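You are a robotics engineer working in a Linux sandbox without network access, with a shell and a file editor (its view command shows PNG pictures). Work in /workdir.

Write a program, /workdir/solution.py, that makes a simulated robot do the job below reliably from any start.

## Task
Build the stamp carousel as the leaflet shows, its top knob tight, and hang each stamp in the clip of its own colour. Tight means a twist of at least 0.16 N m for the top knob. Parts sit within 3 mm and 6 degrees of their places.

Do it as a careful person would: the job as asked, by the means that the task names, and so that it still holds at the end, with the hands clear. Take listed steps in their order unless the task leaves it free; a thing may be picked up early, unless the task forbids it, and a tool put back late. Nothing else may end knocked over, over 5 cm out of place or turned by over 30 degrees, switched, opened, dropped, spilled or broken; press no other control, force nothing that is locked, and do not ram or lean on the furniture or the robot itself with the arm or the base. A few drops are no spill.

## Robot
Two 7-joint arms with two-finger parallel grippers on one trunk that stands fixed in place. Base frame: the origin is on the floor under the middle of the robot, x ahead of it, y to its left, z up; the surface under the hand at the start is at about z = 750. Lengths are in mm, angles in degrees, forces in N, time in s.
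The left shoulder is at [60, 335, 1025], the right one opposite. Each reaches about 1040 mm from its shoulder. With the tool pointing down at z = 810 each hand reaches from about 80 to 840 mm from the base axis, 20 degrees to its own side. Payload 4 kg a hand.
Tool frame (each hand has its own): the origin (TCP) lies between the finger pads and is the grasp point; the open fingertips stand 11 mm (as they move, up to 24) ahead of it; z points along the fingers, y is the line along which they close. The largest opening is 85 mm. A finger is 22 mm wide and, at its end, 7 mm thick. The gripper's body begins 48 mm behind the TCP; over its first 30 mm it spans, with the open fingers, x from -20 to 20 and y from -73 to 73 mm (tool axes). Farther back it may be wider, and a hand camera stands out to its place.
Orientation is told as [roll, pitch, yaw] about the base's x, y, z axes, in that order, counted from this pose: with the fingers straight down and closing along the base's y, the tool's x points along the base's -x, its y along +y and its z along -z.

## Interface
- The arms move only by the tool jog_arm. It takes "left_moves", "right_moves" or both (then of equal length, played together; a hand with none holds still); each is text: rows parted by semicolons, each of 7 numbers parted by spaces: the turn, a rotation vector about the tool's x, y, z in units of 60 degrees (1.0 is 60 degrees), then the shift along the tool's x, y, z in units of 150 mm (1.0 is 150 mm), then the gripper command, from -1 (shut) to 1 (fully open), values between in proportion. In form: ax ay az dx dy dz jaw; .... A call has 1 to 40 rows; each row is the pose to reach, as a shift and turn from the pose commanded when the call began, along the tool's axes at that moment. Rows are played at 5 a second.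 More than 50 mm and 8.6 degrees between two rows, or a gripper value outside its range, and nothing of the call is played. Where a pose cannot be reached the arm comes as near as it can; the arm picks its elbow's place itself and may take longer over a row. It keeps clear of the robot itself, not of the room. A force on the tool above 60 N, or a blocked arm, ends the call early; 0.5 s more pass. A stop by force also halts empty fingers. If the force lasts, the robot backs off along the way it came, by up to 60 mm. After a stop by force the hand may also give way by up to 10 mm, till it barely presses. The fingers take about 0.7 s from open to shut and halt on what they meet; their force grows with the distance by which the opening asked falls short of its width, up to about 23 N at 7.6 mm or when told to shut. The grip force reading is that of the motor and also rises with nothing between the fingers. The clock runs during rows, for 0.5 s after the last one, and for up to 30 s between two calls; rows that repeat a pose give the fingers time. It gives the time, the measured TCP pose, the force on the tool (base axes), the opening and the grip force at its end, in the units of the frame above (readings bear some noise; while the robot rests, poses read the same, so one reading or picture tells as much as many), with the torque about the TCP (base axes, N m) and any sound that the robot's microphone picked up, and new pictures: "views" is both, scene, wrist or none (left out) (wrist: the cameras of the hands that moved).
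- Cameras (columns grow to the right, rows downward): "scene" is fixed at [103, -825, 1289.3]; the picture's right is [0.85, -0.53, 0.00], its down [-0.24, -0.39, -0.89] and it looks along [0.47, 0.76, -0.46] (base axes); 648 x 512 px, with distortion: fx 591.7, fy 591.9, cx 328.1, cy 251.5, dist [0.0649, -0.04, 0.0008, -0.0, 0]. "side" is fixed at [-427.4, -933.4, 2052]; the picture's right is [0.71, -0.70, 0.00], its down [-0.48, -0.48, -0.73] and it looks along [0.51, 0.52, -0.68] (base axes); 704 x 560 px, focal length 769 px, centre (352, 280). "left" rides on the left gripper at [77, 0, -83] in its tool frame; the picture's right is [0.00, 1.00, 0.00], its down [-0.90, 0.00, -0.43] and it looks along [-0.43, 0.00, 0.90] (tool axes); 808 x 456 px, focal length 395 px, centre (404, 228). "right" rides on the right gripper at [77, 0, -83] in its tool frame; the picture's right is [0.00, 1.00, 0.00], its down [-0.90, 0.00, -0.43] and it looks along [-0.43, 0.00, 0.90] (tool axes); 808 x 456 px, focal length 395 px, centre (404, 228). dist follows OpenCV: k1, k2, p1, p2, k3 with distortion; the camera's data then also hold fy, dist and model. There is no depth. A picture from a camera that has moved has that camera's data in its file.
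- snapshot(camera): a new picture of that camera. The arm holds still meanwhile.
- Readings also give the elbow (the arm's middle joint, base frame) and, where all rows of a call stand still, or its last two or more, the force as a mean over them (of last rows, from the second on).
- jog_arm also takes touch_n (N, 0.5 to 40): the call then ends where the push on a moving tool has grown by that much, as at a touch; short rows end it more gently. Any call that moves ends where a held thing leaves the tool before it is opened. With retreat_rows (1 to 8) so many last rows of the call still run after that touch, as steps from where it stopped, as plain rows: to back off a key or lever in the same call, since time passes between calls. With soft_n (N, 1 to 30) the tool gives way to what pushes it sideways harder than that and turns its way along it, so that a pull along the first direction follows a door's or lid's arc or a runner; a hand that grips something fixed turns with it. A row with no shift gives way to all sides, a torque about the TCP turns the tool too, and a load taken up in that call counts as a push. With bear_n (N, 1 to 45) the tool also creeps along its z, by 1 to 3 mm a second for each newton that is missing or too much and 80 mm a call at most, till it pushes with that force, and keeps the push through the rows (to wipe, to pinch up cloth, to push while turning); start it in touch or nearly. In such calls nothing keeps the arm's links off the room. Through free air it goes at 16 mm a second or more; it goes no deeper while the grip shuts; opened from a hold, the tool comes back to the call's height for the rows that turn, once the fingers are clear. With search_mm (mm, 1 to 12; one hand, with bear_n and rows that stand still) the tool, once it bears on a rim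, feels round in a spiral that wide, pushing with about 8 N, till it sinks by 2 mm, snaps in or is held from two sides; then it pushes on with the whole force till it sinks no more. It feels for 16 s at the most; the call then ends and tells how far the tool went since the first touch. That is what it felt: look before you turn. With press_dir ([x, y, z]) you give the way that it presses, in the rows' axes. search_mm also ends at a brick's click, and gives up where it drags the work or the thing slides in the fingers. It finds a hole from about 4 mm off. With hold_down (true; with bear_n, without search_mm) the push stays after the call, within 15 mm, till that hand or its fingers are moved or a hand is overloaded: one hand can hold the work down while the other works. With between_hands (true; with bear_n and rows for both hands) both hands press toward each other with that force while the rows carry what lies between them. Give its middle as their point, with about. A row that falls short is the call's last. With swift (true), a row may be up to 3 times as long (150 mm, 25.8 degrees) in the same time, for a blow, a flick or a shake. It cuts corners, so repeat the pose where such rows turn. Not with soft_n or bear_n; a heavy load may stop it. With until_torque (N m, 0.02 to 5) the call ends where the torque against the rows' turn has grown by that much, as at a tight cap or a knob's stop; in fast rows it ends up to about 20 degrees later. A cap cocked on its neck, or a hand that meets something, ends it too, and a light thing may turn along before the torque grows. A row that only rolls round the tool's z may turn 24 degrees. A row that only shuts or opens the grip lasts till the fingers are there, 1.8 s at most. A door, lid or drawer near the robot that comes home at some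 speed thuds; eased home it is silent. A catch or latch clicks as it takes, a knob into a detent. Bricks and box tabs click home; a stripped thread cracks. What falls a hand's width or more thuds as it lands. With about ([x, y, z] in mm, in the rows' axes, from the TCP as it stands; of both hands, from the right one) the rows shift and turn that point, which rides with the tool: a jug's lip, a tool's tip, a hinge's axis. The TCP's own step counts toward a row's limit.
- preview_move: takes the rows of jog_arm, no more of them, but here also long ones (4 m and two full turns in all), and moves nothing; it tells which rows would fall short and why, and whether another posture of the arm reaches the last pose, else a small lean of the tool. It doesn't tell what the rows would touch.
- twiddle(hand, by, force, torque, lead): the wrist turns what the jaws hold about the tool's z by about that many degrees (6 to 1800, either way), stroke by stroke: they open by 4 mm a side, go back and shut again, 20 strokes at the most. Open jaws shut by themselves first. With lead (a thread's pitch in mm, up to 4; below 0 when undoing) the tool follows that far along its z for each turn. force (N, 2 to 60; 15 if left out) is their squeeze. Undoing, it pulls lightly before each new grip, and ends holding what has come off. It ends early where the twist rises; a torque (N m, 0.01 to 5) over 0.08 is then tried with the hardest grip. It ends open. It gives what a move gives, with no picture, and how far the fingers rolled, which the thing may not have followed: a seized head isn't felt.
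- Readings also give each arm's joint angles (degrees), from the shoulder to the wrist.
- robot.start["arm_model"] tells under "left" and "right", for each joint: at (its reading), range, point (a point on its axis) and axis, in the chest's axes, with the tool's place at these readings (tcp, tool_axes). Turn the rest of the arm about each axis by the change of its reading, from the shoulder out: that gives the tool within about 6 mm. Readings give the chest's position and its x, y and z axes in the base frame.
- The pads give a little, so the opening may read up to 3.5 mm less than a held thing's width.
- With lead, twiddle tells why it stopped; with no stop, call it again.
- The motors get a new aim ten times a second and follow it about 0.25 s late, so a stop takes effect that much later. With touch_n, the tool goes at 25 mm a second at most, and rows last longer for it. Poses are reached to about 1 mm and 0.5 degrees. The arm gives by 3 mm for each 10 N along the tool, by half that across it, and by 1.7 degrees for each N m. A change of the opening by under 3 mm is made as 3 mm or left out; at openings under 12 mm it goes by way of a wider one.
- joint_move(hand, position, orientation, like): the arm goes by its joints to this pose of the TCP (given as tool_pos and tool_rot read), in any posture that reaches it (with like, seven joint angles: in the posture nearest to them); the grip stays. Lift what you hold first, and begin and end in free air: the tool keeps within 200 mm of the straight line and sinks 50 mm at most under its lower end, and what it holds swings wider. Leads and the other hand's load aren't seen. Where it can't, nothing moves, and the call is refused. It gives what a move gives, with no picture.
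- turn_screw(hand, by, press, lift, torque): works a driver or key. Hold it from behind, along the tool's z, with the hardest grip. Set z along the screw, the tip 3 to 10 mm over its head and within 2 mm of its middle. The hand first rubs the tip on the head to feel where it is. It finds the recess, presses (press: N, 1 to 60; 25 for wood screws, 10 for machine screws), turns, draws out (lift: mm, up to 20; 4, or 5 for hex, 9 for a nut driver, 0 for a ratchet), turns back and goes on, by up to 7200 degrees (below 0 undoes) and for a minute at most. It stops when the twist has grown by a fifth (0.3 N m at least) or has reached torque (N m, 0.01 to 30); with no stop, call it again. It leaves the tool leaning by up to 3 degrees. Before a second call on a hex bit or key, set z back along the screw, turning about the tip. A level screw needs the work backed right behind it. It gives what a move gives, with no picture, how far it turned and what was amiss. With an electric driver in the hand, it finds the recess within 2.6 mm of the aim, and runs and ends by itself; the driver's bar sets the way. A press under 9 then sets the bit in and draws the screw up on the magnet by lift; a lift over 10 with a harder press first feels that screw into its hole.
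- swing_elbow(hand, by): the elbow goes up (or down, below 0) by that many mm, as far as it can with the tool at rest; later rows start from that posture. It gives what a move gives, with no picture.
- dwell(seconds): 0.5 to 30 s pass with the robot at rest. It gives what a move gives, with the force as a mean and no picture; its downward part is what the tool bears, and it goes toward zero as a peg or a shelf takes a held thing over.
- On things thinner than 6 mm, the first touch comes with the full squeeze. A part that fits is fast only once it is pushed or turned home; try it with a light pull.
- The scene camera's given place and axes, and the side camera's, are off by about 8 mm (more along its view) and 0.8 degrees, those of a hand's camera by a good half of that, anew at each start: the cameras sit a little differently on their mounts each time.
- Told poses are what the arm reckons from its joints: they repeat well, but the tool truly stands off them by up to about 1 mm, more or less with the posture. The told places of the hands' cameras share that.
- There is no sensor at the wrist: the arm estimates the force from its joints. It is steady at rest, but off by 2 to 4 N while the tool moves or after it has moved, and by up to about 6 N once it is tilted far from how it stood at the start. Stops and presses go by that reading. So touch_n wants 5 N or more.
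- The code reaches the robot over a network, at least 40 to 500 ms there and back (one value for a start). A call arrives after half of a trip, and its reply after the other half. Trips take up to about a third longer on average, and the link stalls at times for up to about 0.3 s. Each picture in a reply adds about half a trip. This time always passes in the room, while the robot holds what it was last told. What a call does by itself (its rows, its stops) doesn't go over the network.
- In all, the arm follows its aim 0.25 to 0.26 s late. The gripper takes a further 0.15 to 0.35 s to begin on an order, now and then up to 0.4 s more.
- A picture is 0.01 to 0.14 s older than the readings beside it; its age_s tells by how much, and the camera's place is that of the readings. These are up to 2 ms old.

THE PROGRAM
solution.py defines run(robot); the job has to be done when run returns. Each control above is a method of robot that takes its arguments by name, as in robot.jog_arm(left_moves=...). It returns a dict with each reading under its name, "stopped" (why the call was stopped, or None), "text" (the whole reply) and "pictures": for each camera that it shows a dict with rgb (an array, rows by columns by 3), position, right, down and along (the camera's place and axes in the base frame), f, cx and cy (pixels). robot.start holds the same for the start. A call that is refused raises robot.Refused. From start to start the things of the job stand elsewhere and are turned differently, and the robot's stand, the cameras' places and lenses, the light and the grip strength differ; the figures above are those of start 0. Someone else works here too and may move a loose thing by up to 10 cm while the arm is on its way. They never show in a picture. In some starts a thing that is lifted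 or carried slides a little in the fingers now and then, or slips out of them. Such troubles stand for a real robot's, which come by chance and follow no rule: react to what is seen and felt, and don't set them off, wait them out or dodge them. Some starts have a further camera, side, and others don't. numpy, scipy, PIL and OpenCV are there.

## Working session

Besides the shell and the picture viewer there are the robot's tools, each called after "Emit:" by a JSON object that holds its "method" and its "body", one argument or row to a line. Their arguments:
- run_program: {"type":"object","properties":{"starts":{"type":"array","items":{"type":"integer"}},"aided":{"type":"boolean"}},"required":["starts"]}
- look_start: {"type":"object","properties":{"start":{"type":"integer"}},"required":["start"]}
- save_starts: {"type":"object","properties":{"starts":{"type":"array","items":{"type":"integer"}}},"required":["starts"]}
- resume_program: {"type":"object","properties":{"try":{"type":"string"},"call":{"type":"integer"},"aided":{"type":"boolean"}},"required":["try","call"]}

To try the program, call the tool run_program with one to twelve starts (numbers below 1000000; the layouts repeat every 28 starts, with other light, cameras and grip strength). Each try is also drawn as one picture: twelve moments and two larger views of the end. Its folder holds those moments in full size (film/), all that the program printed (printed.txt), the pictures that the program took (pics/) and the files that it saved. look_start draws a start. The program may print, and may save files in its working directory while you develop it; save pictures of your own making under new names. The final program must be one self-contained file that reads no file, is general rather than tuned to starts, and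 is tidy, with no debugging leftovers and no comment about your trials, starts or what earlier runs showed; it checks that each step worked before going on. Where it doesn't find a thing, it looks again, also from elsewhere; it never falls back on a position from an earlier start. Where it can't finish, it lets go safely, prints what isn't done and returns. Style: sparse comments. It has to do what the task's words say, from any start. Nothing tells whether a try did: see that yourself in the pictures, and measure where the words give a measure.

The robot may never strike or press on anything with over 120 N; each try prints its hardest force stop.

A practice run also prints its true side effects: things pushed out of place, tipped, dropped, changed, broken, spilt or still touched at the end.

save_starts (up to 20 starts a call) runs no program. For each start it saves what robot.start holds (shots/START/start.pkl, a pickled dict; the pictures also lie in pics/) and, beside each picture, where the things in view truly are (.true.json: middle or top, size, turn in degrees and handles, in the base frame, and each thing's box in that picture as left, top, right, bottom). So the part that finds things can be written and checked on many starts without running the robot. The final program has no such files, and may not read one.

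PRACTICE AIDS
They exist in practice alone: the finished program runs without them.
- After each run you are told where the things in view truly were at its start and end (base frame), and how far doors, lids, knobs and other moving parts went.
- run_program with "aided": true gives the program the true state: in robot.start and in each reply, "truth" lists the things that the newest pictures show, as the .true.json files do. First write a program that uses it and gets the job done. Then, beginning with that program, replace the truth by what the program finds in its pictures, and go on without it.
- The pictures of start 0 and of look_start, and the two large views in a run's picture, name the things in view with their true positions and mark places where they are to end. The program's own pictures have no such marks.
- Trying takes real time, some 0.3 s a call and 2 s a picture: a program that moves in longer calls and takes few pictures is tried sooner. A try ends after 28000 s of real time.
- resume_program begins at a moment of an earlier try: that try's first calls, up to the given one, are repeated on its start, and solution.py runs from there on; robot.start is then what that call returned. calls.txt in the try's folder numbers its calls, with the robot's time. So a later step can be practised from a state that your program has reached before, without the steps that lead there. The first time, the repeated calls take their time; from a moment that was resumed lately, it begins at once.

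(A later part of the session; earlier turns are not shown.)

```bash
cd /workdir; cat src/f_scene.py
```

```text
CARRY = TABLE + np.array([92, 135, 205, 260])
PITCH, TWIST = 1.0, 0.26


class Scene:
    """What stands on the table, and the room that it leaves for a hand."""

    def __init__(self):
        self.parts, self.boards, self.cloth = [], [], np.zeros((0, 3))
        self.front, self.back, self.leaflets, self.wall = -math.inf, math.inf, math.inf, math.inf

    def set_boards(self, boards):
        """The hands stay over the work area: the leaflets lean behind it, and a wall stands at its left."""
        self.boards = boards
        middle = np.mean([board.pose.p for board in boards], 0)
        self.front, self.back, self.wall = middle[0] - 265, middle[0] + 215, middle[1] + 545
        self.leaflets = self.back

    def add(self, part):
        """A part that has rolled far back shows how much room there is before the leaflets."""
        self.parts.append(part)
        x, _, z = part.cloud().T
        self.leaflets = max(self.leaflets, (x - 0.75 * (z - TABLE)).max() + 12)

    def besides(self, *parts):
        return [part for part in self.parts if part not in parts]

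    def fixed_gap(self, points):
        x, y, z = (points - TABLE * UP).T
        gaps = z, self.wall - y, np.maximum((self.leaflets - x) * 0.8 + z * 0.6, z - 275)
        return min(np.min(gaps), *(PLANK.gap(board.pose.local(points)).min() for board in self.boards), 30)

    def hand_room(self, tool, opening, things):
        centre, half = hand_boxes(opening)
        half = half + np.array([0, 0, 2, 3] * 2 + [3] * 7)[:, None]
        room = self.fixed_gap(tool((centre[:, None] + half[:, None] * CORNERS).reshape(-1, 3)))
        clouds = [(tool.local(self.cloth), np.arange(len(centre)))] if tool.p[2] < TABLE + 100 else []
        for thing in things + self.boards:
            near = np.flatnonzero(box_gap(tool.local(thing.centre), centre, half) < thing.shape.radius + room)
            if len(near):
                points = thing.shape.points if thing.shape is PLANK else thing.shape.cloud
                clouds.append(((tool.inverse() @ thing.pose)(points), near))
        for points, near in clouds:
            for k in near:
                close = points[abs(points[:, 2] - centre[k, 2]) < half[k, 2] + room]
                room = min(room, box_gap(close, centre[k], half[k]).min(initial=room))
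        return room

    def part_room(self, part, things):
        points, room = part.pose(part.shape.cloud[::3]), 30
        for thing in things:
            if np.linalg.norm(thing.centre - part.centre) < thing.shape.radius + part.shape.radius + room:
                room = min(room, thing.shape.gap(thing.pose.local(points)).min())
        return room

    def clearance(self, part):
        """How far the part floats over the table, the boards or the foot; below 0 where it is sunk into them."""
        points = part.cloud()
        ground = [BOARD * (abs(board.pose.local(points)[:, :2]) < (133, 103)).all(1) for board in self.boards]
        for foot in (other for other in self.parts if other.shape is FOOT):
            ground.append(np.interp(np.hypot(*(points - foot.pose.p)[:, :2].T), (9, 57, 58), (16, 9.3, 0)))
        return (points[:, 2] - TABLE - np.max(ground, 0)).min()

    def unsink(self, part):
        depth = -self.clearance(part)
        if 0 < depth < 3:
            part.pose += depth * UP

    def inside(self, place):
        """How far the place lies within the span of the two boards."""
        corners = np.vstack([board.pose(CORNERS * (135, 105, 0)) for board in self.boards])[:, :2]
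        return cv2.pointPolygonTest(cv2.convexHull(np.float32(corners)), (float(place[0]), float(place[1])), True)

    def floor(self, place, radius):
        """Height of the level ground within that radius, or None at an edge or off the boards' span."""
        if self.inside(place) < radius / 2:
            return None
        gap = min((abs(board.pose.local(np.r_[place[:2], 0])[:2]) - (135, 105)).max() for board in self.boards)
        return TABLE if gap > radius else TABLE + BOARD if gap < -radius else None


class Grip:
    """How a part sits in the hand. The tool pose is given in the part's frame."""

    def __init__(self, tool, waist, width, firm=True):
        self.pose, self.waist, self.width, self.opening, self.firm = tool.inverse(), waist, width, width + 12, firm

    def tool(self, pose):
        return pose @ self.pose.inverse()

    def tilt(self):
        return math.degrees(math.atan2(self.pose.R[0, 2], -self.pose.R[2, 2]))


def band_grip(part, band, spin, tilt):
    """A grip on a round band, for a camera heading round the part's axis and a tilt of the fingers to it."""
    height, radius, depth = band
    axes = hand_down(spin, tilt)
    # A part that lies low is taken with the pads' lower corners.
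    corner = (depth - 11) * np.clip(2 * (part.pose.R @ axes)[2, 0], -1, 1) * (lean(part.pose.R) > 45)
    return Grip(Pose(UP * height - axes @ (corner, 0, fingertip(2 * radius) - depth), axes), UP * height, 2 * radius)


def pinch(part, waist, side, tilt, firm):
    """A grip across that point of the part, however it lies; None if the pads cannot get round it."""
    axes, points, spot = hand_down(side, tilt), part.cloud(), part.pose(waist)
    tips = spot + 6 * axes[:, 2]
    tips[2] = max(tips[2], points[:, 2].min() + 3 + 11 * abs(axes[2, 0]))
    x, y, z = ((points - tips) @ axes).T
    y, (low, _, deep) = y[(abs(x) < 12) & (z < 1)], (spot - tips) @ axes
    if abs(low) > 9 or deep > -1 or not len(y) or np.ptp(y) > 70:
        return None
    tool = Pose(tips + axes @ (0, (y.min() + y.max()) / 2, -fingertip(np.ptp(y))), axes)
    return Grip(part.pose.inverse() @ tool, waist, np.ptp(y), firm)


class Route:
    """A checked way in: where the hand hovers, in which posture, and where it ends."""

    def __init__(self, arm, hover, posture, goal, cost):
        self.arm, self.hover, self.posture, self.goal, self.cost = arm, hover, posture, goal, cost


class Arm:
    def __init__(self, robot, name, scene):
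        self.robot, self.name, self.scene = robot, name, scene
        self.side = 1 if name == "left" else -1
        start = robot.start
        self.chain = Chain(start["arm_model"][name], Pose(start["chest position"], np.array(start["chest axes"]).T))
        self.camera, self.held, self.grip, self.parked = Camera(), None, None, False
        self.first = View(start["pictures"][name], self.camera, 85.0)
        self.offsets = [self.first.tool.p - start[f"{name}_tool_pos"]]
        self.note(start)
        self.aim, self.opening = self.tool, 85.0

    def note(self, reply):
        def reading(key):
            return np.array(reply[f"{self.name}_{key}"], float)

        self.joints, self.width, self.force = reading("joint angles"), float(reading("grip_width")), reading("ft_force")
        axes = Rotation.from_euler("xyz", reading("tool_rot"), degrees=True).as_matrix() @ DOWN
        self.told = reading("tool_pos")
        self.tool = Pose(self.told + np.median(self.offsets, 0), axes)

    def settle(self, reply, goal):
        """Takes in a reply. True if the hand got there."""
        self.note(reply)
        miss, give = goal.offset(self.tool), 0.4 * np.linalg.norm(self.force)
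        arrived = not reply["stopped"] and np.linalg.norm(miss[:3]) < 3.5 + give and np.linalg.norm(miss[3:]) < 2.5
        pressing = not reply["stopped"] and np.linalg.norm(self.force) > 6
        self.aim, self.parked = goal if arrived or pressing else self.tool, False
        if self.held and self.width < self.grip.width / 2:
            part = self.let_go()
            self.jaws(self.grip.width + 9)
            raise Mishap(f"the {part.name} slipped out of the fingers")
        return arrived

    def let_go(self):
        part, self.held = self.held, None
        part.pose = self.tool @ self.grip.pose
        return part

    def play(self, poses, **options):
        inverse = self.aim.inverse()
        rows = [[*turn_of((inverse @ pose).R) / 60, *(inverse @ pose).p / 150, self.opening / 42.5 - 1] for pose in poses]
        text = ";".join(" ".join(f"{value:.5f}" for value in row) for row in rows)
        return self.settle(self.robot.jog_arm(**{f"{self.name}_moves": text}, **options), poses[-1])

    def slide(self, *goals, step=40.0, **options):
        """Straight moves through the goals. True if the hand got there."""
        poses = [self.aim]
        for goal in goals:
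            poses += poses[-1].path(goal, step)
        return all(self.play(poses[k:k + 18], **options) for k in range(1, len(poses), 18))

    def creep(self, goal, touch):
        """A straight move that ends at a touch. True if the hand got there, or nearly."""
        return any(self.slide(goal, touch_n=touch) or np.linalg.norm(goal.p - self.tool.p) < 2.2 for _ in range(2))

    def feel(self):
        """Circles with a light push till the held part sinks, and follows it down."""
        self.play([self.aim] * 2, bear_n=8, search_mm=4, press_dir=(-self.aim.R[2]).tolist())
        self.aim = self.tool

    def jaws(self, opening):
        self.opening = opening
        self.play([self.aim] * 2)

    def twiddle(self, angle):
        """Turns the knob. Gives how far the fingers rolled and whether the twist stopped them."""
        reply = self.robot.twiddle(hand=self.name, by=angle, force=15, torque=TWIST, lead=PITCH)
        self.note(reply)
        self.aim, self.opening = self.tool, self.width
        return reply["fingers rolled"], "torque asked" in (reply["stopped"] or "")

    def look(self):
        view = View(self.robot.snapshot(camera=self.name)["pictures"][self.name], self.camera, self.width)
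        self.offsets.append(view.tool.p - self.told)
        return view

    def home(self, side):
        """Where the hand of that side waits."""
        x, y, _ = self.chain.shoulder
        return np.array([x + 230, min(side * abs(y), self.scene.wall - 120), TABLE + 330])

    def cramped(self, q):
        """Whether the arm comes near the wall, the trunk or the other hand's home."""
        tool, _, joints = self.chain.forward(q)
        return (joints[3, 1] > self.scene.wall - 60 or joints[3, 1] * self.side < 40
                or off_line(self.home(-self.side), tool.p, joints[5]) < 160)

    def strain(self, q):
        """A cost for a posture; infinite where it is cramped, near a joint stop or nearly singular."""
        margin = min(self.chain.margin(q), q[3] - 10, abs(q[5]) - 16)
        if margin < 2 or self.cramped(q):
            return math.inf
        return 0.05 * abs(q[2]) + 0.6 * max(0, 14 - margin) + 8 * (q[5] < 0)

    def trace(self, q, poses):
        """The posture after straight moves through the poses, and the worst strain on the way."""
        last, worst = self.chain.forward(q)[0], self.strain(q)
        for goal in poses:
            for pose in last.path(goal, 25):
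                q = self.chain.follow(q, pose)
                if q is None or self.chain.margin(q) < 1:
                    return None, math.inf
                worst = max(worst, self.strain(q))
            last = goal
        return q, worst

    def perch(self, pose, height):
        """The pose raised till the hand and its load are at that height, and kept within easy reach."""
        centre, half = hand_boxes(40)
        low = (pose(centre)[:, 2] - half @ abs(pose.R[2])).min()
        if self.held:
            low = min(low, (pose @ self.grip.pose)(self.held.shape.cloud[::7])[:, 2].min())
        pose = pose + UP * max(0, height - low)
        out = pose(self.chain.wrist) - self.chain.shoulder
        farthest = math.sqrt(max(705 ** 2 - out[2] ** 2, 1))
        return pose + unit(out * (1, 1, 0)) * min(0, farthest - across(out))

    def route(self, poses):
        """The best way to play the poses, from the first on, or None if the arm cannot."""
        postures = [(self.strain(q), q) for q in self.chain.postures(poses[-1], (0, -18, 18, -36, 36, -60, 60))]
        for cost, q in sorted(postures, key=lambda posture: posture[0])[:5]:
            if cost < math.inf:
                q, cost = self.trace(q, poses[-2::-1])
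            if (cost < math.inf and self.trace(q, [self.perch(poses[0], CARRY[0] + 20)])[1] < math.inf
                    and (not self.held or any(self.lifts(poses[0], q)))):
                return Route(self, poses[0], q, poses[-1], cost)
        return None

    def room(self, tool):
        room = self.scene.hand_room(tool, self.width, self.scene.parts)
        if self.held:
            load = self.held.at(tool @ self.grip.pose)
            room = min(room, self.scene.part_room(load, self.scene.parts), self.scene.fixed_gap(load.cloud()[::5]))
        return room

    def lifts(self, pose, posture, righted=False):
        """For each carrying height, a pose that is reached from there by a clear straight move, and its posture."""
        least = min(3, self.room(pose) - 1)
        start = Pose(pose.p, shortest_turn(pose.R[:, 2], -UP) @ pose.R) if righted else pose
        for height in CARRY:
            perch = self.perch(start, height)
            q, strain = self.trace(posture, [perch])
            able = strain < math.inf or q is not None and pose is self.aim
            if able and all(self.room(step) >= least for step in pose.path(perch, 20)):
                yield perch, q
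            elif not righted:
                return

    def transits(self, pose, posture, route, righted=(False, False)):
        """Ways to the route's hover, the lowest first: up, across by the joints, down."""
        ends = self.lifts(pose, posture, righted[0]), self.lifts(route.hover, route.posture, righted[1])
        for (up, start), (over, end) in sorted(itertools.product(*ends), key=lambda way: sum(end[0].p[2] for end in way)):
            tools = [self.chain.forward(q)[0] for q in np.linspace(start, end, int(abs(end - start).max() / 5) + 2)]
            places, low = np.array([tool.p for tool in tools]), min(up.p[2], over.p[2])
            direct = places[:, 2].min() > low - 48 and off_line(places, up.p, over.p).max() < 190
            if direct and all(self.room(tool) > 16 * (low < CARRY[-1]) for tool in tools):
                yield up, over, end

    def swing(self, goal, posture):
        angles = Rotation.from_matrix(goal.R @ DOWN).as_euler("xyz", degrees=True)
        try:
            reply = self.robot.joint_move(hand=self.name, position=(goal.p + self.told - self.tool.p).tolist(),
                                          orientation=angles.tolist(), like=posture.tolist())
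        except self.robot.Refused:
            return False
        if not self.settle(reply, goal):
            raise Mishap(f"the {self.name} arm was held up")
        return True

    def steer(self, goal, posture):
        """Follows the joints' way in short straight moves."""
        way = np.linspace(self.joints, posture, int(abs(posture - self.joints).max() / 4) + 2)[1:]
        return not any(map(self.cramped, way)) and self.slide(*(self.chain.forward(q)[0] for q in way[:-1]), goal)

    def cross(self, route):
        """Where a tilted hand finds no way as it is, it is righted for the crossing."""
        refused = None
        for righted in (False, False), (True, False), (True, True), (False, True):
            if all(lean(-pose.R) > 10 for pose in itertools.compress((self.aim, route.hover), righted)):
                for up, over, posture in itertools.islice(self.transits(self.aim, self.joints, route, righted), 3):
                    if abs(self.aim.offset(up)).max() > 1 and not self.slide(up):
                        raise Mishap(f"the {self.name} hand could not rise")
                    if self.swing(over, posture):
                        return True
                    refused = over, posture
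        return bool(refused) and self.steer(*refused)

    def travel(self, route):
        """Goes to above the route's hover, if need be by way of a high place."""
        if self.cross(route):
            return
        places = self.chain.shoulder * (1, 0.75, 0) + (370, 0, 0), self.aim.p, (self.aim.p + route.hover.p) / 2
        stops = (self.route([Pose([*place[:2], TABLE + 300], hand_down(side))]) for place in places for side in range(0, 360, 60))

        def detour(stop):
            return abs(stop.posture - self.joints).max() + abs(stop.posture - route.posture).max()

        for stop in sorted(filter(None, stops), key=detour):
            onward = any(any(self.transits(stop.hover, stop.posture, route, (False, end))) for end in (False, True))
            if onward and self.cross(stop) and self.cross(route):
                return
        if self.aim.p[2] < TABLE + 300 and self.room(self.aim + 40 * UP) > 3:
            self.slide(self.aim + 40 * UP)
        raise Mishap(f"the {self.name} hand found no way there")

    def descend(self, route):
        if abs(self.aim.offset(route.hover)).max() > 1 and not self.slide(route.hover):
            raise Mishap(f"the {self.name} hand could not come down")

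    def go(self, route):
        self.travel(route)
        self.descend(route)

    def park(self):
        if not self.parked:
            self.go(self.route([Pose(self.home(self.side), hand_down(0))]))
            self.parked = True
```

```bash
cd /workdir; cat src/g_watch.py
```

```text
STACK = {"first sleeve": FOOT_TOP, "large wheel": FOOT_TOP + SLEEVE, "second sleeve": FOOT_TOP + SLEEVE + HUB,
         "small wheel": FOOT_TOP + 2 * SLEEVE + HUB, "knob": FOOT_TOP + 2 * SLEEVE + 2 * HUB}
UNSCREWED = 6.0
BELIEVABLE = 0.5
WIDE_FIT = 8, 5, 3, 2, 2


def is_stamp(part):
    return part.shape in (LARGE_STAMP, SMALL_STAMP)


def is_wheel(part):
    return part.shape in (LARGE_WHEEL, SMALL_WHEEL)


def is_elusive(part):
    """A lying sleeve mirrors the table, so that pictures show it only roughly."""
    return part.shape is TUBE and lean(part.pose.R) > 45


def resting(part, sideways):
    level = lean(part.pose.R) < 2.5
    return Prior(part, [sideways, sideways, 1.0] + [0.2 if level else 2.0] * 2 + [3 * sideways])


class Watch:
    """Finds the parts with the hands' cameras and keeps track of them."""

    def __init__(self, robot):
        self.scene = Scene()
        self.arms = [Arm(robot, name, self.scene) for name in ("left", "right")]
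        self.foot = Part("foot", FOOT)
        self.parts = {part.name: part for part in kit()}
        self.vain_hunts, self.dice = {}, np.random.default_rng(0)

    def loose(self):
        return [part for part in self.scene.parts if not part.mounted and part is not self.foot]

    def mounted(self):
        return [part for part in self.scene.parts if part.mounted]

    def missing(self):
        held = [arm.held for arm in self.arms]
        return [part for part in self.parts.values() if part not in self.scene.parts and part not in held]

    def forget(self, parts):
        self.scene.parts = self.scene.besides(*parts)
        for part in parts:
            part.mounted = False

    def wheel_of(self, stamp):
        return self.parts["large wheel" if stamp.shape is LARGE_STAMP else "small wheel"]

    def seat(self, part):
        """Where the part belongs. A stamp's label faces outward; the others keep their turn."""
        if not is_stamp(part):
            return stood_up(part.pose, self.foot.pose.p + UP * STACK[part.name])
        wheel = self.wheel_of(part)
        out = wheel.pose.R @ toward(90 * wheel.colours.index(part.colours[0]))
        return Pose(wheel.pose(5 * UP) + wheel.shape.reach * out - part.shape.seat * UP, yawed(heading(out) + 90))

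    def over_seat(self, part):
        if part.pose is None or is_stamp(part) and not self.wheel_of(part).mounted:
            return False
        off = part.pose.p - self.seat(part).p
        return across(off) < 35 and off[2] > -10

    def take(self, arm):
        for other in self.arms:
            if other is not arm:
                other.park()
        return arm

    def nearest(self, place):
        return min(self.arms, key=lambda arm: (not arm.held, across(place - arm.chain.shoulder)))

    def view_from(self, arm, place, side):
        """A picture with the camera high over that place, or as near as the arm gets."""
        place = np.r_[place[:2], TABLE + (290 if arm.held else 232)] - 77 * toward(side)
        place[:2] = np.minimum(place[:2], (self.scene.back, self.scene.wall - 130))
        out = (place - arm.chain.shoulder) * (1, 1, 0)
        place += unit(out) * (np.clip(across(out), 250, 600 if arm.held else 630) - across(out))
        route = arm.route([Pose(place, hand_down(side))])
        if route is None:
            return []
        self.take(arm).go(route)
        if not arm.held and arm.width < 60:
            arm.jaws(85)
        return [arm.look()]

    def circle(self, place):
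        """Pictures of a place from three sides."""
        arm, start = self.nearest(place), self.dice.uniform(-25, 25)
        sides = start + np.array([180, -100 * arm.side, 10 * arm.side])
        return [view for side in sides for view in self.view_from(arm, place + 95 * toward(side), side)]

    def tour(self, arm, middle):
        stops = (-290, 250, 180), (-150, 250, 180), (-60, 40, -90), (-60, 210, -90), (130, 250, 0), (-60, 400, 90)
        return [view for x, y, side in stops for view in self.view_from(arm, middle + (x, arm.side * y, 0), arm.side * side)]

    def survey(self):
        views = {arm: [arm.first] for arm in self.arms}
        score, pose = find_foot([arm.first for arm in self.arms])
        middle = pose.p if score > 0.2 else np.mean([arm.tool.p for arm in self.arms], 0) + (80, -40, 0)
        self.scene.wall = max(middle[1] + 520, 470)
        for shift in (0, -70, 70):
            for arm, own in views.items():
                own += self.tour(arm, middle + (shift, 0, 0))
                calibrate_on_pads(own)
                balance_colours(own)
            everything = sum(views.values(), [])
            score, self.foot.pose = find_foot(everything)
            boards = find_boards(everything)
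            if score > 0.3 and len(boards) == 2:
                break
        else:
            raise Trouble("the foot and the two boards were not found")
        priors = [Prior(part, [10, 10, 0.3, 0.05, 0.05, 5]) for part in [self.foot] + boards]
        fit(priors, everything, WIDE_FIT, calibrate=True)
        self.scene.set_boards(boards)
        self.scene.parts = [self.foot]
        self.seek(everything)
        for arm, own in views.items():
            near = [part for part in self.scene.parts if len(best_views(part.centre, own, 3)) > 2]
            fit([resting(part, 3) for part in near], own, (3, 2, 2), self.scene.parts, calibrate=True)
        self.mark_cloth(Plan(everything))
        self.sort_sleeves()

    def sort_sleeves(self):
        """The sleeve that lies on the large wheel's side goes under that wheel."""
        first, second, wheel = (self.parts[name] for name in ("first sleeve", "second sleeve", "large wheel"))
        if all(part in self.scene.parts for part in (first, second, wheel)):
            if abs(first.centre - wheel.centre)[1] > abs(second.centre - wheel.centre)[1]:
                first.pose, second.pose = second.pose, first.pose

    def mark_cloth(self, plan):
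        places = plan.places()[::5, ::5][plan.blur(plan.paint("cloth", TABLE + 15), 8)[::5, ::5] > 0.4]
        places = places[places[:, 0] < self.scene.back]
        for part in self.scene.parts:
            places = places[np.linalg.norm(places - part.centre[:2], axis=1) > part.shape.radius + 15]
        self.scene.cloth = np.vstack([np.c_[places, np.full(len(places), TABLE + height)] for height in (15, 35)])

    def seek(self, views):
        """Looks for the missing parts. Gives the places that looked only a little like them."""
        hints = []
        for part in self.missing():
            score, pose = find(part, views, self.scene)
            if score > BELIEVABLE + (0.05 if part.colours else 0.1):
                part.trusted = part.pose is not None and difference(part, pose) < 3
                part.pose, part.label = pose, 0.0
                read_label(part, views, self.scene.parts)
                self.scene.add(part)
            elif score > 0.3:
                hints.append(pose(part.shape.centre))
        return hints

    def doubted(self, views, parts):
        """The parts that the views show not to be where they were; those just nudged are followed."""
        gone = []
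        for part in parts:
            score, share = np.array([likeness(part, view, self.scene.parts) for view in views]).T
            if share.max() > 0.7 and score @ share / share.sum() < BELIEVABLE:
                trial = part.at(part.pose)
                fit([resting(trial, 2)], views, WIDE_FIT, self.scene.parts)
                if agreement(trial, views, self.scene.parts) < BELIEVABLE - 0.1:
                    gone.append(part)
                else:
                    part.pose = trial.pose
        return gone

    def review(self, views):
        self.check_carousel(views)
        for part in filter(self.over_seat, self.missing()):
            self.seen_seated(part, views)
        self.forget(self.doubted(views, self.loose()))

    def hunt(self):
        """Finds lost parts again: round their last places, all over the table, along its back, and where it seemed to be."""
        middle = np.mean([board.pose.p for board in self.scene.boards], 0) + self.dice.uniform(-45, 45, 3)
        places = [part.centre for part in self.missing() if part.pose is not None]
        views, hints = [], []

        def rounds():
            yield from map(self.circle, places)
            first = self.nearest(places[0] if places else middle)
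            for arm in sorted(self.arms, key=lambda arm: arm is not first):
                yield self.tour(arm, middle + (60, 0, 0))
            for y in 0, 280, -280:
                yield self.circle(np.r_[self.scene.back, middle[1] + y, TABLE])
            yield from map(self.circle, hints[:2])

        for new in filter(None, rounds()):
            views += new
            self.review(new)
            hints = self.seek(views)
            if not self.missing():
                break
        self.vain_hunts = {part: self.vain_hunts.get(part, 0) + 1 for part in self.missing()}

    def check_hold(self, arm, view):
        """Measures how the part sits in the fingers. False if it cannot be made out there."""
        part, waist, others = arm.held, arm.grip.waist, self.scene.parts
        part.pose = view.tool @ arm.grip.pose
        read_label(part, [view], others)
        expected = outline(part, view, others)[2].sum() + 1e-6
        jaws, axis = view.tool.R[:, 1], part.pose.R[:, 2]
        axes = np.c_[cross(jaws, axis), jaws, axis]

        def fitted(swing, shift, play, reaches=WIDE_FIT):
            trial = part.at(part.pose)
            Prior(trial, [1] * 6, pivot=waist).move(np.r_[-shift * UP, swing * jaws])
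            fit([Prior(trial, [3, 0.5, play, 0.7, 5, 8], axes, waist)], [view], reaches, others)
            # A pose gains nothing by hiding edges, and large swings are unlikely.
            shown = min(1, outline(trial, view, others)[2].sum() / expected)
            swung = abs(part.pose.offset(trial.pose)[3:] @ jaws)
            return agreement(trial, [view], others) * math.sqrt(shown) - swung / 400, trial.pose

        score, pose = fitted(0, 0, 0.15, (3, 2, 2))
        results = [(score + 0.035, pose)]
        for swing, shift in grid((0, 8, -8, 18, -18), (0, 4, -3, 8)):
            if len(results) > 1 and max(score for score, _ in results) > 0.73:
                break
            results.append(fitted(swing, shift, 3))
        score, part.pose = max(results, key=lambda result: result[0])
        arm.grip.pose = view.tool.inverse() @ part.pose
        return score > BELIEVABLE - 0.1

    def carry_along(self, base, before):
        """What hangs on the foot or on a wheel follows it."""
        for part in self.mounted():
            if base is self.foot:
                part.pose = part.pose + (base.pose.p - before.p)
            elif is_stamp(part) and self.wheel_of(part) is base:
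                part.pose = base.pose @ before.inverse() @ part.pose

    def check_wheel(self, wheel, views, others):
        """Measures a mounted wheel's turn and tilt; it spins freely."""
        before, seat = wheel.pose, self.seat(wheel)
        others = [part for part in others if not (part.mounted and is_stamp(part) and self.wheel_of(part) is wheel)]

        def fitted(spin):
            trial = wheel.at(spun(seat, spin))
            fit([Prior(trial, [0.7, 0.7, 0.7, 1.5, 1.5, 8], pivot=np.zeros(3))], views, WIDE_FIT, others)
            return agreement(trial, views, others), trial.pose

        score, pose = fitted(0)
        if score < BELIEVABLE and max(likeness(wheel, view, others)[1] for view in views) > 0.2:
            spins = sorted(range(0, 360, 5), key=lambda spin: -agreement(wheel.at(spun(seat, spin)), views, others))
            score, pose = max([(score + 0.08, pose)] + [fitted(spin) for spin in spins[:3]], key=lambda result: result[0])
        if score > 0.3:
            wheel.pose = pose
            self.carry_along(wheel, before)
        return score

    def check_carousel(self, views):
        """Measures where the foot and its wheels stand. False if the views do not show them there."""
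        others = self.scene.parts + [arm.held for arm in self.arms if arm.held]
        before = self.foot.pose
        fit([Prior(self.foot, [3, 3, 0.7, 0.1, 0.1, 0.1], pivot=np.zeros(3))], views, WIDE_FIT, others)
        self.carry_along(self.foot, before)
        scores = [self.check_wheel(wheel, views, others) for wheel in filter(is_wheel, self.mounted())]
        return agreement(self.foot, views, others) > 0.4 or max(scores, default=0) > BELIEVABLE

    def find_carousel(self):
        for _ in range(3):
            views, before = self.circle(self.foot.pose.p), self.foot.pose
            if views and self.check_carousel(views):
                return views
            score, pose = find_foot(views) if views else (0, None)
            if score > 0.3:
                before, self.foot.pose = self.foot.pose, pose
                self.carry_along(self.foot, before)
                if self.check_carousel(views):
                    return views
        raise Trouble("the carousel is no longer to be found")

    def seen_seated(self, part, views):
        """True if the views show the part in its place, or so near it that it need only be set right there."""
        seat, pivot = self.seat(part), UP * (part.shape.seat if is_stamp(part) else 0)
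        others = self.scene.besides(part)

        def fitted(pose):
            trial = part.at(pose)
            if is_wheel(part):
                self.check_wheel(trial, views, others)
            else:
                fit([Prior(trial, [1.5, 1.5, 1.5, 3, 3, 10], pivot=pivot)], views, WIDE_FIT, others)
            off = np.linalg.norm(trial.pose(pivot) - pose(pivot))
            near = off < 3 + 2 * is_stamp(part) and lean(trial.pose.R) < 6 + 9 * is_stamp(part)
            return agreement(trial, views, others) * near, trial.pose

        starts = [seat] + [seat + UNSCREWED * UP] * (part.shape is KNOB)
        if is_stamp(part):
            starts = [stood_up(part.pose, seat.p)] * (across(part.centre - seat.p) < 10) + [spun(seat, a) for a in (0, 30, -30)]
        score, pose = 0, None
        for start in starts:
            if score < 0.68:
                score, pose = max((score, pose), fitted(start), key=lambda result: result[0])
        # An empty clip looks a little like its stamp in a single view.
        if score < BELIEVABLE + (0.05 if is_stamp(part) and len(views) < 2 else -0.07):
            return False
        self.scene.parts = others + [part]
        part.pose, part.mounted = pose, True
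        return True
```

```bash
cd /workdir; cat src/i_job.py
```

```text
class Job(Planner):
    """Handles the parts, step by step."""

    twisted = False

    def check_pick(self, arm, part):
        """Looks whether the part and its neighbours still lie as they did."""
        view = arm.look()
        near = [other for other in self.loose() if across(other.centre - part.centre) < 120]
        gone = self.doubted([view], [other for other in near if not (other.trusted or is_elusive(other))])
        if gone:
            self.forget(gone)
            raise Mishap(f"the {gone[0].name} is no longer where it was")
        return view

    def pick(self, part, route, grip):
        arm = self.take(route.arm)
        arm.travel(route)
        if arm.aim.p[2] > route.hover.p[2] + 15:
            self.check_pick(arm, part)
        arm.opening = grip.opening
        arm.descend(route)
        arm.jaws(grip.opening)
        view, trial = self.check_pick(arm, part), part.at(part.pose)
        fit([resting(trial, 3)], [view], WIDE_FIT, self.scene.parts)
        seen = agreement(trial, [view], self.scene.parts) > BELIEVABLE - 0.1
        pose, there = trial.pose if seen else part.pose, seen or part.trusted or is_elusive(part)
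        part.trusted = False
        tool = grip.tool(pose)
        if there and arm.slide(backed(tool, 25)) and arm.creep(tool, 10):
            arm.jaws(0)
            grip.width = grip.width if grip.firm else max(arm.width, 10)
            if abs(arm.width + 1 - grip.width) < 4:
                self.forget([part])
                arm.held, arm.grip, part.pose = part, grip, pose
                return arm
            arm.jaws(grip.opening)
        arm.slide(route.hover)
        if part is not self.foot:
            self.forget([part])
        raise Mishap(f"the {part.name} could not be taken")

    def lift(self, arm):
        start = arm.aim
        if not (arm.slide(start + 12 * UP, step=6) and arm.slide(start + 70 * UP)):
            raise Mishap(f"the {arm.held.name} could not be lifted")
        self.check_hold(arm, arm.look())

    def release(self, arm, back=45):
        part = arm.let_go()
        self.scene.parts.append(part)
        arm.jaws(arm.grip.width + 9)
        arm.slide(backed(arm.aim, back), step=20)
        return part

    def put_down(self, arm, avoid=None):
        part = arm.held
        spots = self.free_spots(arm, part, avoid) or self.free_spots(arm, part)
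        slants = (0, ON_EDGE, None) if is_wheel(part) else (0, *LYING, None)
        route = next(filter(None, (self.rest_route(arm, part, arm.grip, slant, spots) for slant in slants)), None)
        if route is None:
            raise Trouble(f"there is no room to put the {part.name} down")
        rest = route.goal @ arm.grip.pose
        self.take(arm).go(route)
        self.check_hold(arm, arm.look())
        arm.slide(arm.grip.tool(rest + 8 * UP))
        arm.slide(arm.grip.tool(rest + -1 * UP), step=4, touch_n=6)
        self.release(arm)
        view = arm.look()
        fit([resting(part, 3)], [view], WIDE_FIT, self.scene.parts)
        if agreement(part, [view], self.scene.parts) < BELIEVABLE:
            self.forget([part])

    def shift(self, part, avoid=None):
        """Stands or lays the part on a free spot. False if it cannot be taken as things lie."""
        plan = self.plan_shift(part, avoid)
        if plan:
            arm = self.pick(part, *plan[1:])
            self.lift(arm)
            self.put_down(arm, avoid)
        return bool(plan)

    def drag(self, part):
        """Pulls the part clear of its neighbours. False if the fingers cannot get at it."""
        plan = self.plan(part, self.pinches(part), self.drag_route)
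        if plan:
            arm = self.pick(part, *plan[1:])
            route, height = self.drag_route(arm, part, arm.grip), arm.aim.p[2]
            if route:
                arm.slide(route.hover, route.goal, step=5, touch_n=10)
                arm.slide(arm.aim + (height - arm.aim.p[2]) * UP, step=4, touch_n=6)
            self.forget([self.release(arm)])
        return bool(plan)

    def make_room(self, part):
        """Moves whatever keeps the part from being mounted: things beside the carousel, itself or its neighbours."""
        blockers = [other for other in self.in_the_way(self.site) if other is not part]
        if not (any(map(self.shift, blockers)) or self.shift(part, part if lean(part.pose.R) < 5 else None)
                or any(self.shift(other, part) for other in self.hindrances(part))
                or any(map(self.drag, sorted(blockers + [part], key=lambda other: lean(other.pose.R) < 5)))):
            self.forget([part])
            raise Mishap(f"there is no way to take the {part.name}")

    def tidy(self, wanted=None):
        """Empties the hands of all but the wanted part, and finds what was lost."""
        if self.foot not in self.scene.parts:
            self.leave_foot()
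        for arm in self.arms:
            if arm.held and arm.held is not wanted:
                self.put_down(arm)
        lost = [part for part in self.missing() if part is wanted or part not in self.vain_hunts]
        if lost and not any(arm.held for arm in self.arms):
            self.hunt()
        for part in self.loose():
            self.scene.unsink(part)

    def move_foot(self):
        shift = (self.site - self.foot.pose.p) * (1, 1, 0)

        def onward(arm, foot, grip):
            tools = self.clear_way(foot, grip, [foot.pose + 10 * UP, foot.pose + shift + 10 * UP], need=4)
            route = self.pick_route(arm, foot, grip)
            return tools and arm.trace(route.posture, tools)[1] < math.inf and route

        plan = self.plan(self.foot, self.grips(self.foot, SLANTED[:3]), onward)
        if not plan:
            raise Mishap("there is no way to carry the foot")
        arm = self.pick(self.foot, *plan[1:])
        start = arm.aim
        arm.slide(start + 15 * UP, step=5)
        arm.slide(start + 15 * UP + shift, step=12)
        self.leave_foot()

    def leave_foot(self):
        arm = min(self.arms, key=lambda arm: across(arm.tool.p - self.foot.pose.p) * (arm.held is not self.foot))
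        if arm.held:
            arm.slide(arm.aim + -15 * UP, step=5, touch_n=18)
            arm.let_go()
        self.foot.pose = Pose([*self.foot.pose.p[:2], TABLE])
        self.scene.parts.append(self.foot)
        arm.jaws(40)
        arm.slide(arm.aim + 70 * UP, step=20)
        if not self.check_carousel([arm.look()]):
            self.find_carousel()

    def prepare(self):
        """Clears the ground round the carousel and brings the foot within reach of both arms."""
        self.choose_site()
        for _ in range(12):
            try:
                self.tidy()
                if across(self.site - self.foot.pose.p) < 12:
                    self.site = self.foot.pose.p
                if any(map(self.shift, self.in_the_way(self.site))):
                    continue
                if across(self.site - self.foot.pose.p) < 12:
                    return
                self.move_foot()
            except Mishap as mishap:
                print(mishap)
                if self.foot in self.scene.parts and not self.missing():
                    self.find_carousel()
                    self.choose_site()

    def approach(self, arm, route):
        """Carries the part to the route's hover; measures it and the carousel from above and there."""
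        arm.travel(route)
        if arm.aim.p[2] > route.hover.p[2] + 5:
            self.check_work(arm, route)
        arm.descend(route)
        self.check_work(arm, route)

    def check_work(self, arm, route=None):
        view, before, seat = arm.look(), arm.grip.pose, self.seat(arm.held)
        if not self.check_hold(arm, view):
            raise Mishap(f"the {arm.held.name} cannot be made out in the fingers")
        if not self.check_carousel([view]):
            self.find_carousel()
            raise Mishap("the carousel was not seen in its place")
        change = before.offset(arm.grip.pose)
        if route and (across(self.seat(arm.held).p - seat.p) > 8 or np.linalg.norm(change[3:]) > 8):
            raise Mishap(f"the way for the {arm.held.name} has changed")

    def lower(self, arm, pose):
        """Lowers the held part over the spindle; its tip and the step below the thread are felt for."""
        goal = arm.grip.tool(pose)
        arm.slide(arm.grip.tool(Pose([*pose.p[:2], self.foot.pose.p[2] + SPINDLE_TOP + 3], pose.R)))
        start = arm.aim
        for _ in range(4):
            if arm.slide(goal, touch_n=6) or arm.tool.p[2] < goal.p[2] + 2.2:
                return
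            arm.feel()
            goal = Pose([*arm.tool.p[:2], min(goal.p[2], arm.tool.p[2] + 1)], goal.R)
        arm.slide(Pose([*arm.tool.p[:2], start.p[2] + 15], start.R), step=15)
        raise Mishap(f"the {arm.held.name} did not go over the spindle")

    def slip_on(self, arm):
        seat = self.as_shown(arm.held)
        self.lower(arm, self.lowest_hold(arm.grip, seat))
        self.release(arm, 70).pose = seat

    def screw_on(self, arm):
        knob = arm.held
        seat = self.seat(knob)
        self.lower(arm, seat + UNSCREWED * UP)
        arm.slide(arm.aim + -2 * UP, touch_n=5)
        self.scene.parts.append(arm.let_go())
        if lean(-arm.aim.R) > 3:
            arm.jaws(arm.grip.width + 12)
        self.tighten(arm, knob)

    def tighten(self, arm, knob):
        """Turns till the twist has stopped the fingers twice in a row."""
        self.twisted, stopped = False, False
        for _ in range(12):
            if arm.opening:
                grip = band_grip(knob, KNOB.bands[0], heading(arm.aim.R[:, 0]), 0)
                arm.slide(grip.tool(Pose(self.seat(knob).p + UP)))
            before, (rolled, stopped) = stopped, arm.twiddle(540)
            self.twisted = before and stopped and rolled < 60
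            if self.twisted:
                break
        knob.pose = self.seat(knob)
        arm.slide(arm.aim + 60 * UP, step=20)

    def hang(self, arm):
        stamp = arm.held

        def way():
            return [arm.grip.tool(pose) for pose in self.clip_way(stamp)]

        before, mouth, _ = way()
        if arm.creep(before, 8) and arm.creep(mouth, 10):
            if self.check_carousel([arm.look()]) and across(way()[1].p - arm.tool.p) < 4:
                arm.slide(way()[2], step=5, touch_n=6)
                self.release(arm)
                return
        arm.slide(before, before + 45 * UP, step=12)
        raise Mishap(f"the {stamp.name} did not enter its clip")

    def confirm(self, arm, part):
        """Checks that the part sits in its place, if need be from other sides too."""
        views = [arm.look()]
        if not (self.check_carousel(views) and self.seen_seated(part, views)):
            self.forget([part])
            if not self.seen_seated(part, self.find_carousel()):
                raise Mishap(f"the {part.name} is not in its place")

    def fetch(self, part):
        """Takes the part up for mounting; None if it first had to be looked for or moved."""
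        if part in self.missing() and (part.pose is None or not self.seen_seated(part, self.find_carousel())):
            raise Mishap(f"the {part.name} was not found")
        if part.mounted:
            return None
        if part.shape is KNOB and self.straighten(self.parts["small wheel"]):
            self.straighten(self.parts["small wheel"])
        plan = self.plan(part, self.grips(part, (0,)), self.mount_route)
        if plan is None and is_stamp(part) and lean(part.pose.R) < 5:
            plan = self.plan(part, self.grips(part, SLANTED[1:]), self.mount_route)
        if plan is None:
            self.make_room(part)
            return None
        arm = self.pick(part, *plan[1:])
        self.lift(arm)
        return arm

    def mount(self, part):
        failures = 0
        for attempt in range(36):
            if part.mounted or failures > 13 or self.vain_hunts.get(part, 0) > 3:
                break
            self.unrest = np.clip(attempt + failures - 3, 0, 8)
            try:
                if not self.mounted() and across(self.site - self.foot.pose.p) > 25:
                    self.prepare()
                self.site = self.foot.pose.p
                self.tidy(part if failures % 3 < 2 else None)
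                arm = next((arm for arm in self.arms if arm.held is part), None) or self.fetch(part)
                route = arm and self.mount_route(arm, part, arm.grip)
                if route:
                    self.approach(arm, route)
                    (self.hang if is_stamp(part) else self.screw_on if part.shape is KNOB else self.slip_on)(arm)
                    self.confirm(arm, part)
                elif arm:
                    self.put_down(arm)
            except Mishap as mishap:
                print(mishap)
                failures += 1
        self.unrest = 0.0
        return part.mounted

    def straighten(self, part):
        """Sets a hanging stamp or the small wheel right, if it is askew. True if it was."""
        goal, hangs = self.as_shown(part), is_stamp(part)
        way = [pose + UP * (5 if hangs else 1) for pose in (part.pose, goal)] + [goal]
        skip = [self.wheel_of(part)] if hangs else self.scene.parts

        def onward(arm, _, grip):
            tools = self.clear_way(part, grip, way, skip, 1)
            return tools and arm.route(tools)

        crooked = abs(part.pose.offset(goal)[5]) > (4.5 if hangs else 3)
        if hangs:
            neck = UP * part.shape.seat
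            crooked |= lean(part.pose.R) > 5 or np.linalg.norm(goal(neck) - part.pose(neck)) > 2.7
        plan = crooked and part.mounted and self.plan(part, self.grips(part, SLANTED[:5 if hangs else 1]), onward)
        if plan:
            arm = self.pick(part, *plan[1:])
            arm.slide(*map(arm.grip.tool, way), step=5, touch_n=8)
            self.release(arm, 45 if hangs else 70)
            self.confirm(arm, part)
        return bool(plan)

    def inspect(self):
        """Looks the hanging stamps over. One that a second round of views misses too counts as lost."""
        self.tidy()
        doubted = list(filter(is_stamp, self.mounted()))
        for _ in range(2):
            if doubted:
                views = self.find_carousel()
                doubted = [part for part in doubted if not self.seen_seated(part, views)]
        self.forget(doubted)
        for stamp in filter(is_stamp, self.mounted()):
            self.straighten(stamp)

    def stack(self, *names):
        for name in names:
            if not self.mount(self.parts[name]):
                raise Trouble(f"the {name} could not be mounted")

    def hang_all(self, colours):
        stamps = [self.parts[colour + " stamp"] for colour in colours]
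        for _ in range(3):
            for stamp in sorted(stamps, key=lambda stamp: lean(stamp.pose.R) if stamp in self.loose() else 180):
                self.mount(stamp)
            try:
                self.inspect()
                if all(stamp.mounted for stamp in stamps):
                    return
            except Mishap as mishap:
                print(mishap)

    def tight(self):
        knob = self.parts["knob"]
        return self.twisted and knob.mounted and knob.pose.p[2] < self.seat(knob).p[2] + 2.7

    def fasten(self):
        """Screws the knob on, and goes back to it if it is not tight or not down."""
        knob = self.parts["knob"]
        for _ in range(3):
            self.stack("knob")
            plan = not self.tight() and self.plan(knob, self.grips(knob, (0,)), self.pick_route)
            if not plan:
                return
            _, route, grip = plan
            try:
                arm = self.take(route.arm)
                arm.go(route)
                arm.jaws(grip.opening)
                self.tighten(arm, knob)
                self.confirm(arm, knob)
            except Mishap as mishap:
                print(mishap)

    def build(self):
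        self.stack("first sleeve", "large wheel")
        self.hang_all(LARGE_COLOURS)
        self.stack("second sleeve", "small wheel")
        self.fasten()
        self.hang_all(LARGE_COLOURS + SMALL_COLOURS)

    def undone(self):
        names = [f"the {name} is not in its place" for name, part in self.parts.items() if not part.mounted]
        return names + ["the knob is not tight"] * (not self.tight())

    def finish(self):
        """Lets go of whatever is still held and takes the hands away."""
        for arm in sorted(self.arms, key=lambda arm: not arm.held):
            try:
                if arm.held is self.foot:
                    self.leave_foot()
                elif arm.held:
                    self.put_down(arm)
            except Trouble:
                if arm.held:
                    arm.slide(arm.aim + (TABLE + 20 - arm.aim.p[2]) * UP, touch_n=6)
                    self.release(arm)
            try:
                arm.park()
            except Trouble:
                arm.slide(arm.aim + 60 * UP)


def run(robot):
    job = Job(robot)
    try:
        job.survey()
        job.prepare()
        job.build()
    except (Trouble, robot.Refused) as trouble:
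        print(trouble)
    job.finish()
    print("Not done: " + "; ".join(job.undone()) if job.undone() else "The carousel is built and all stamps hang.")
```

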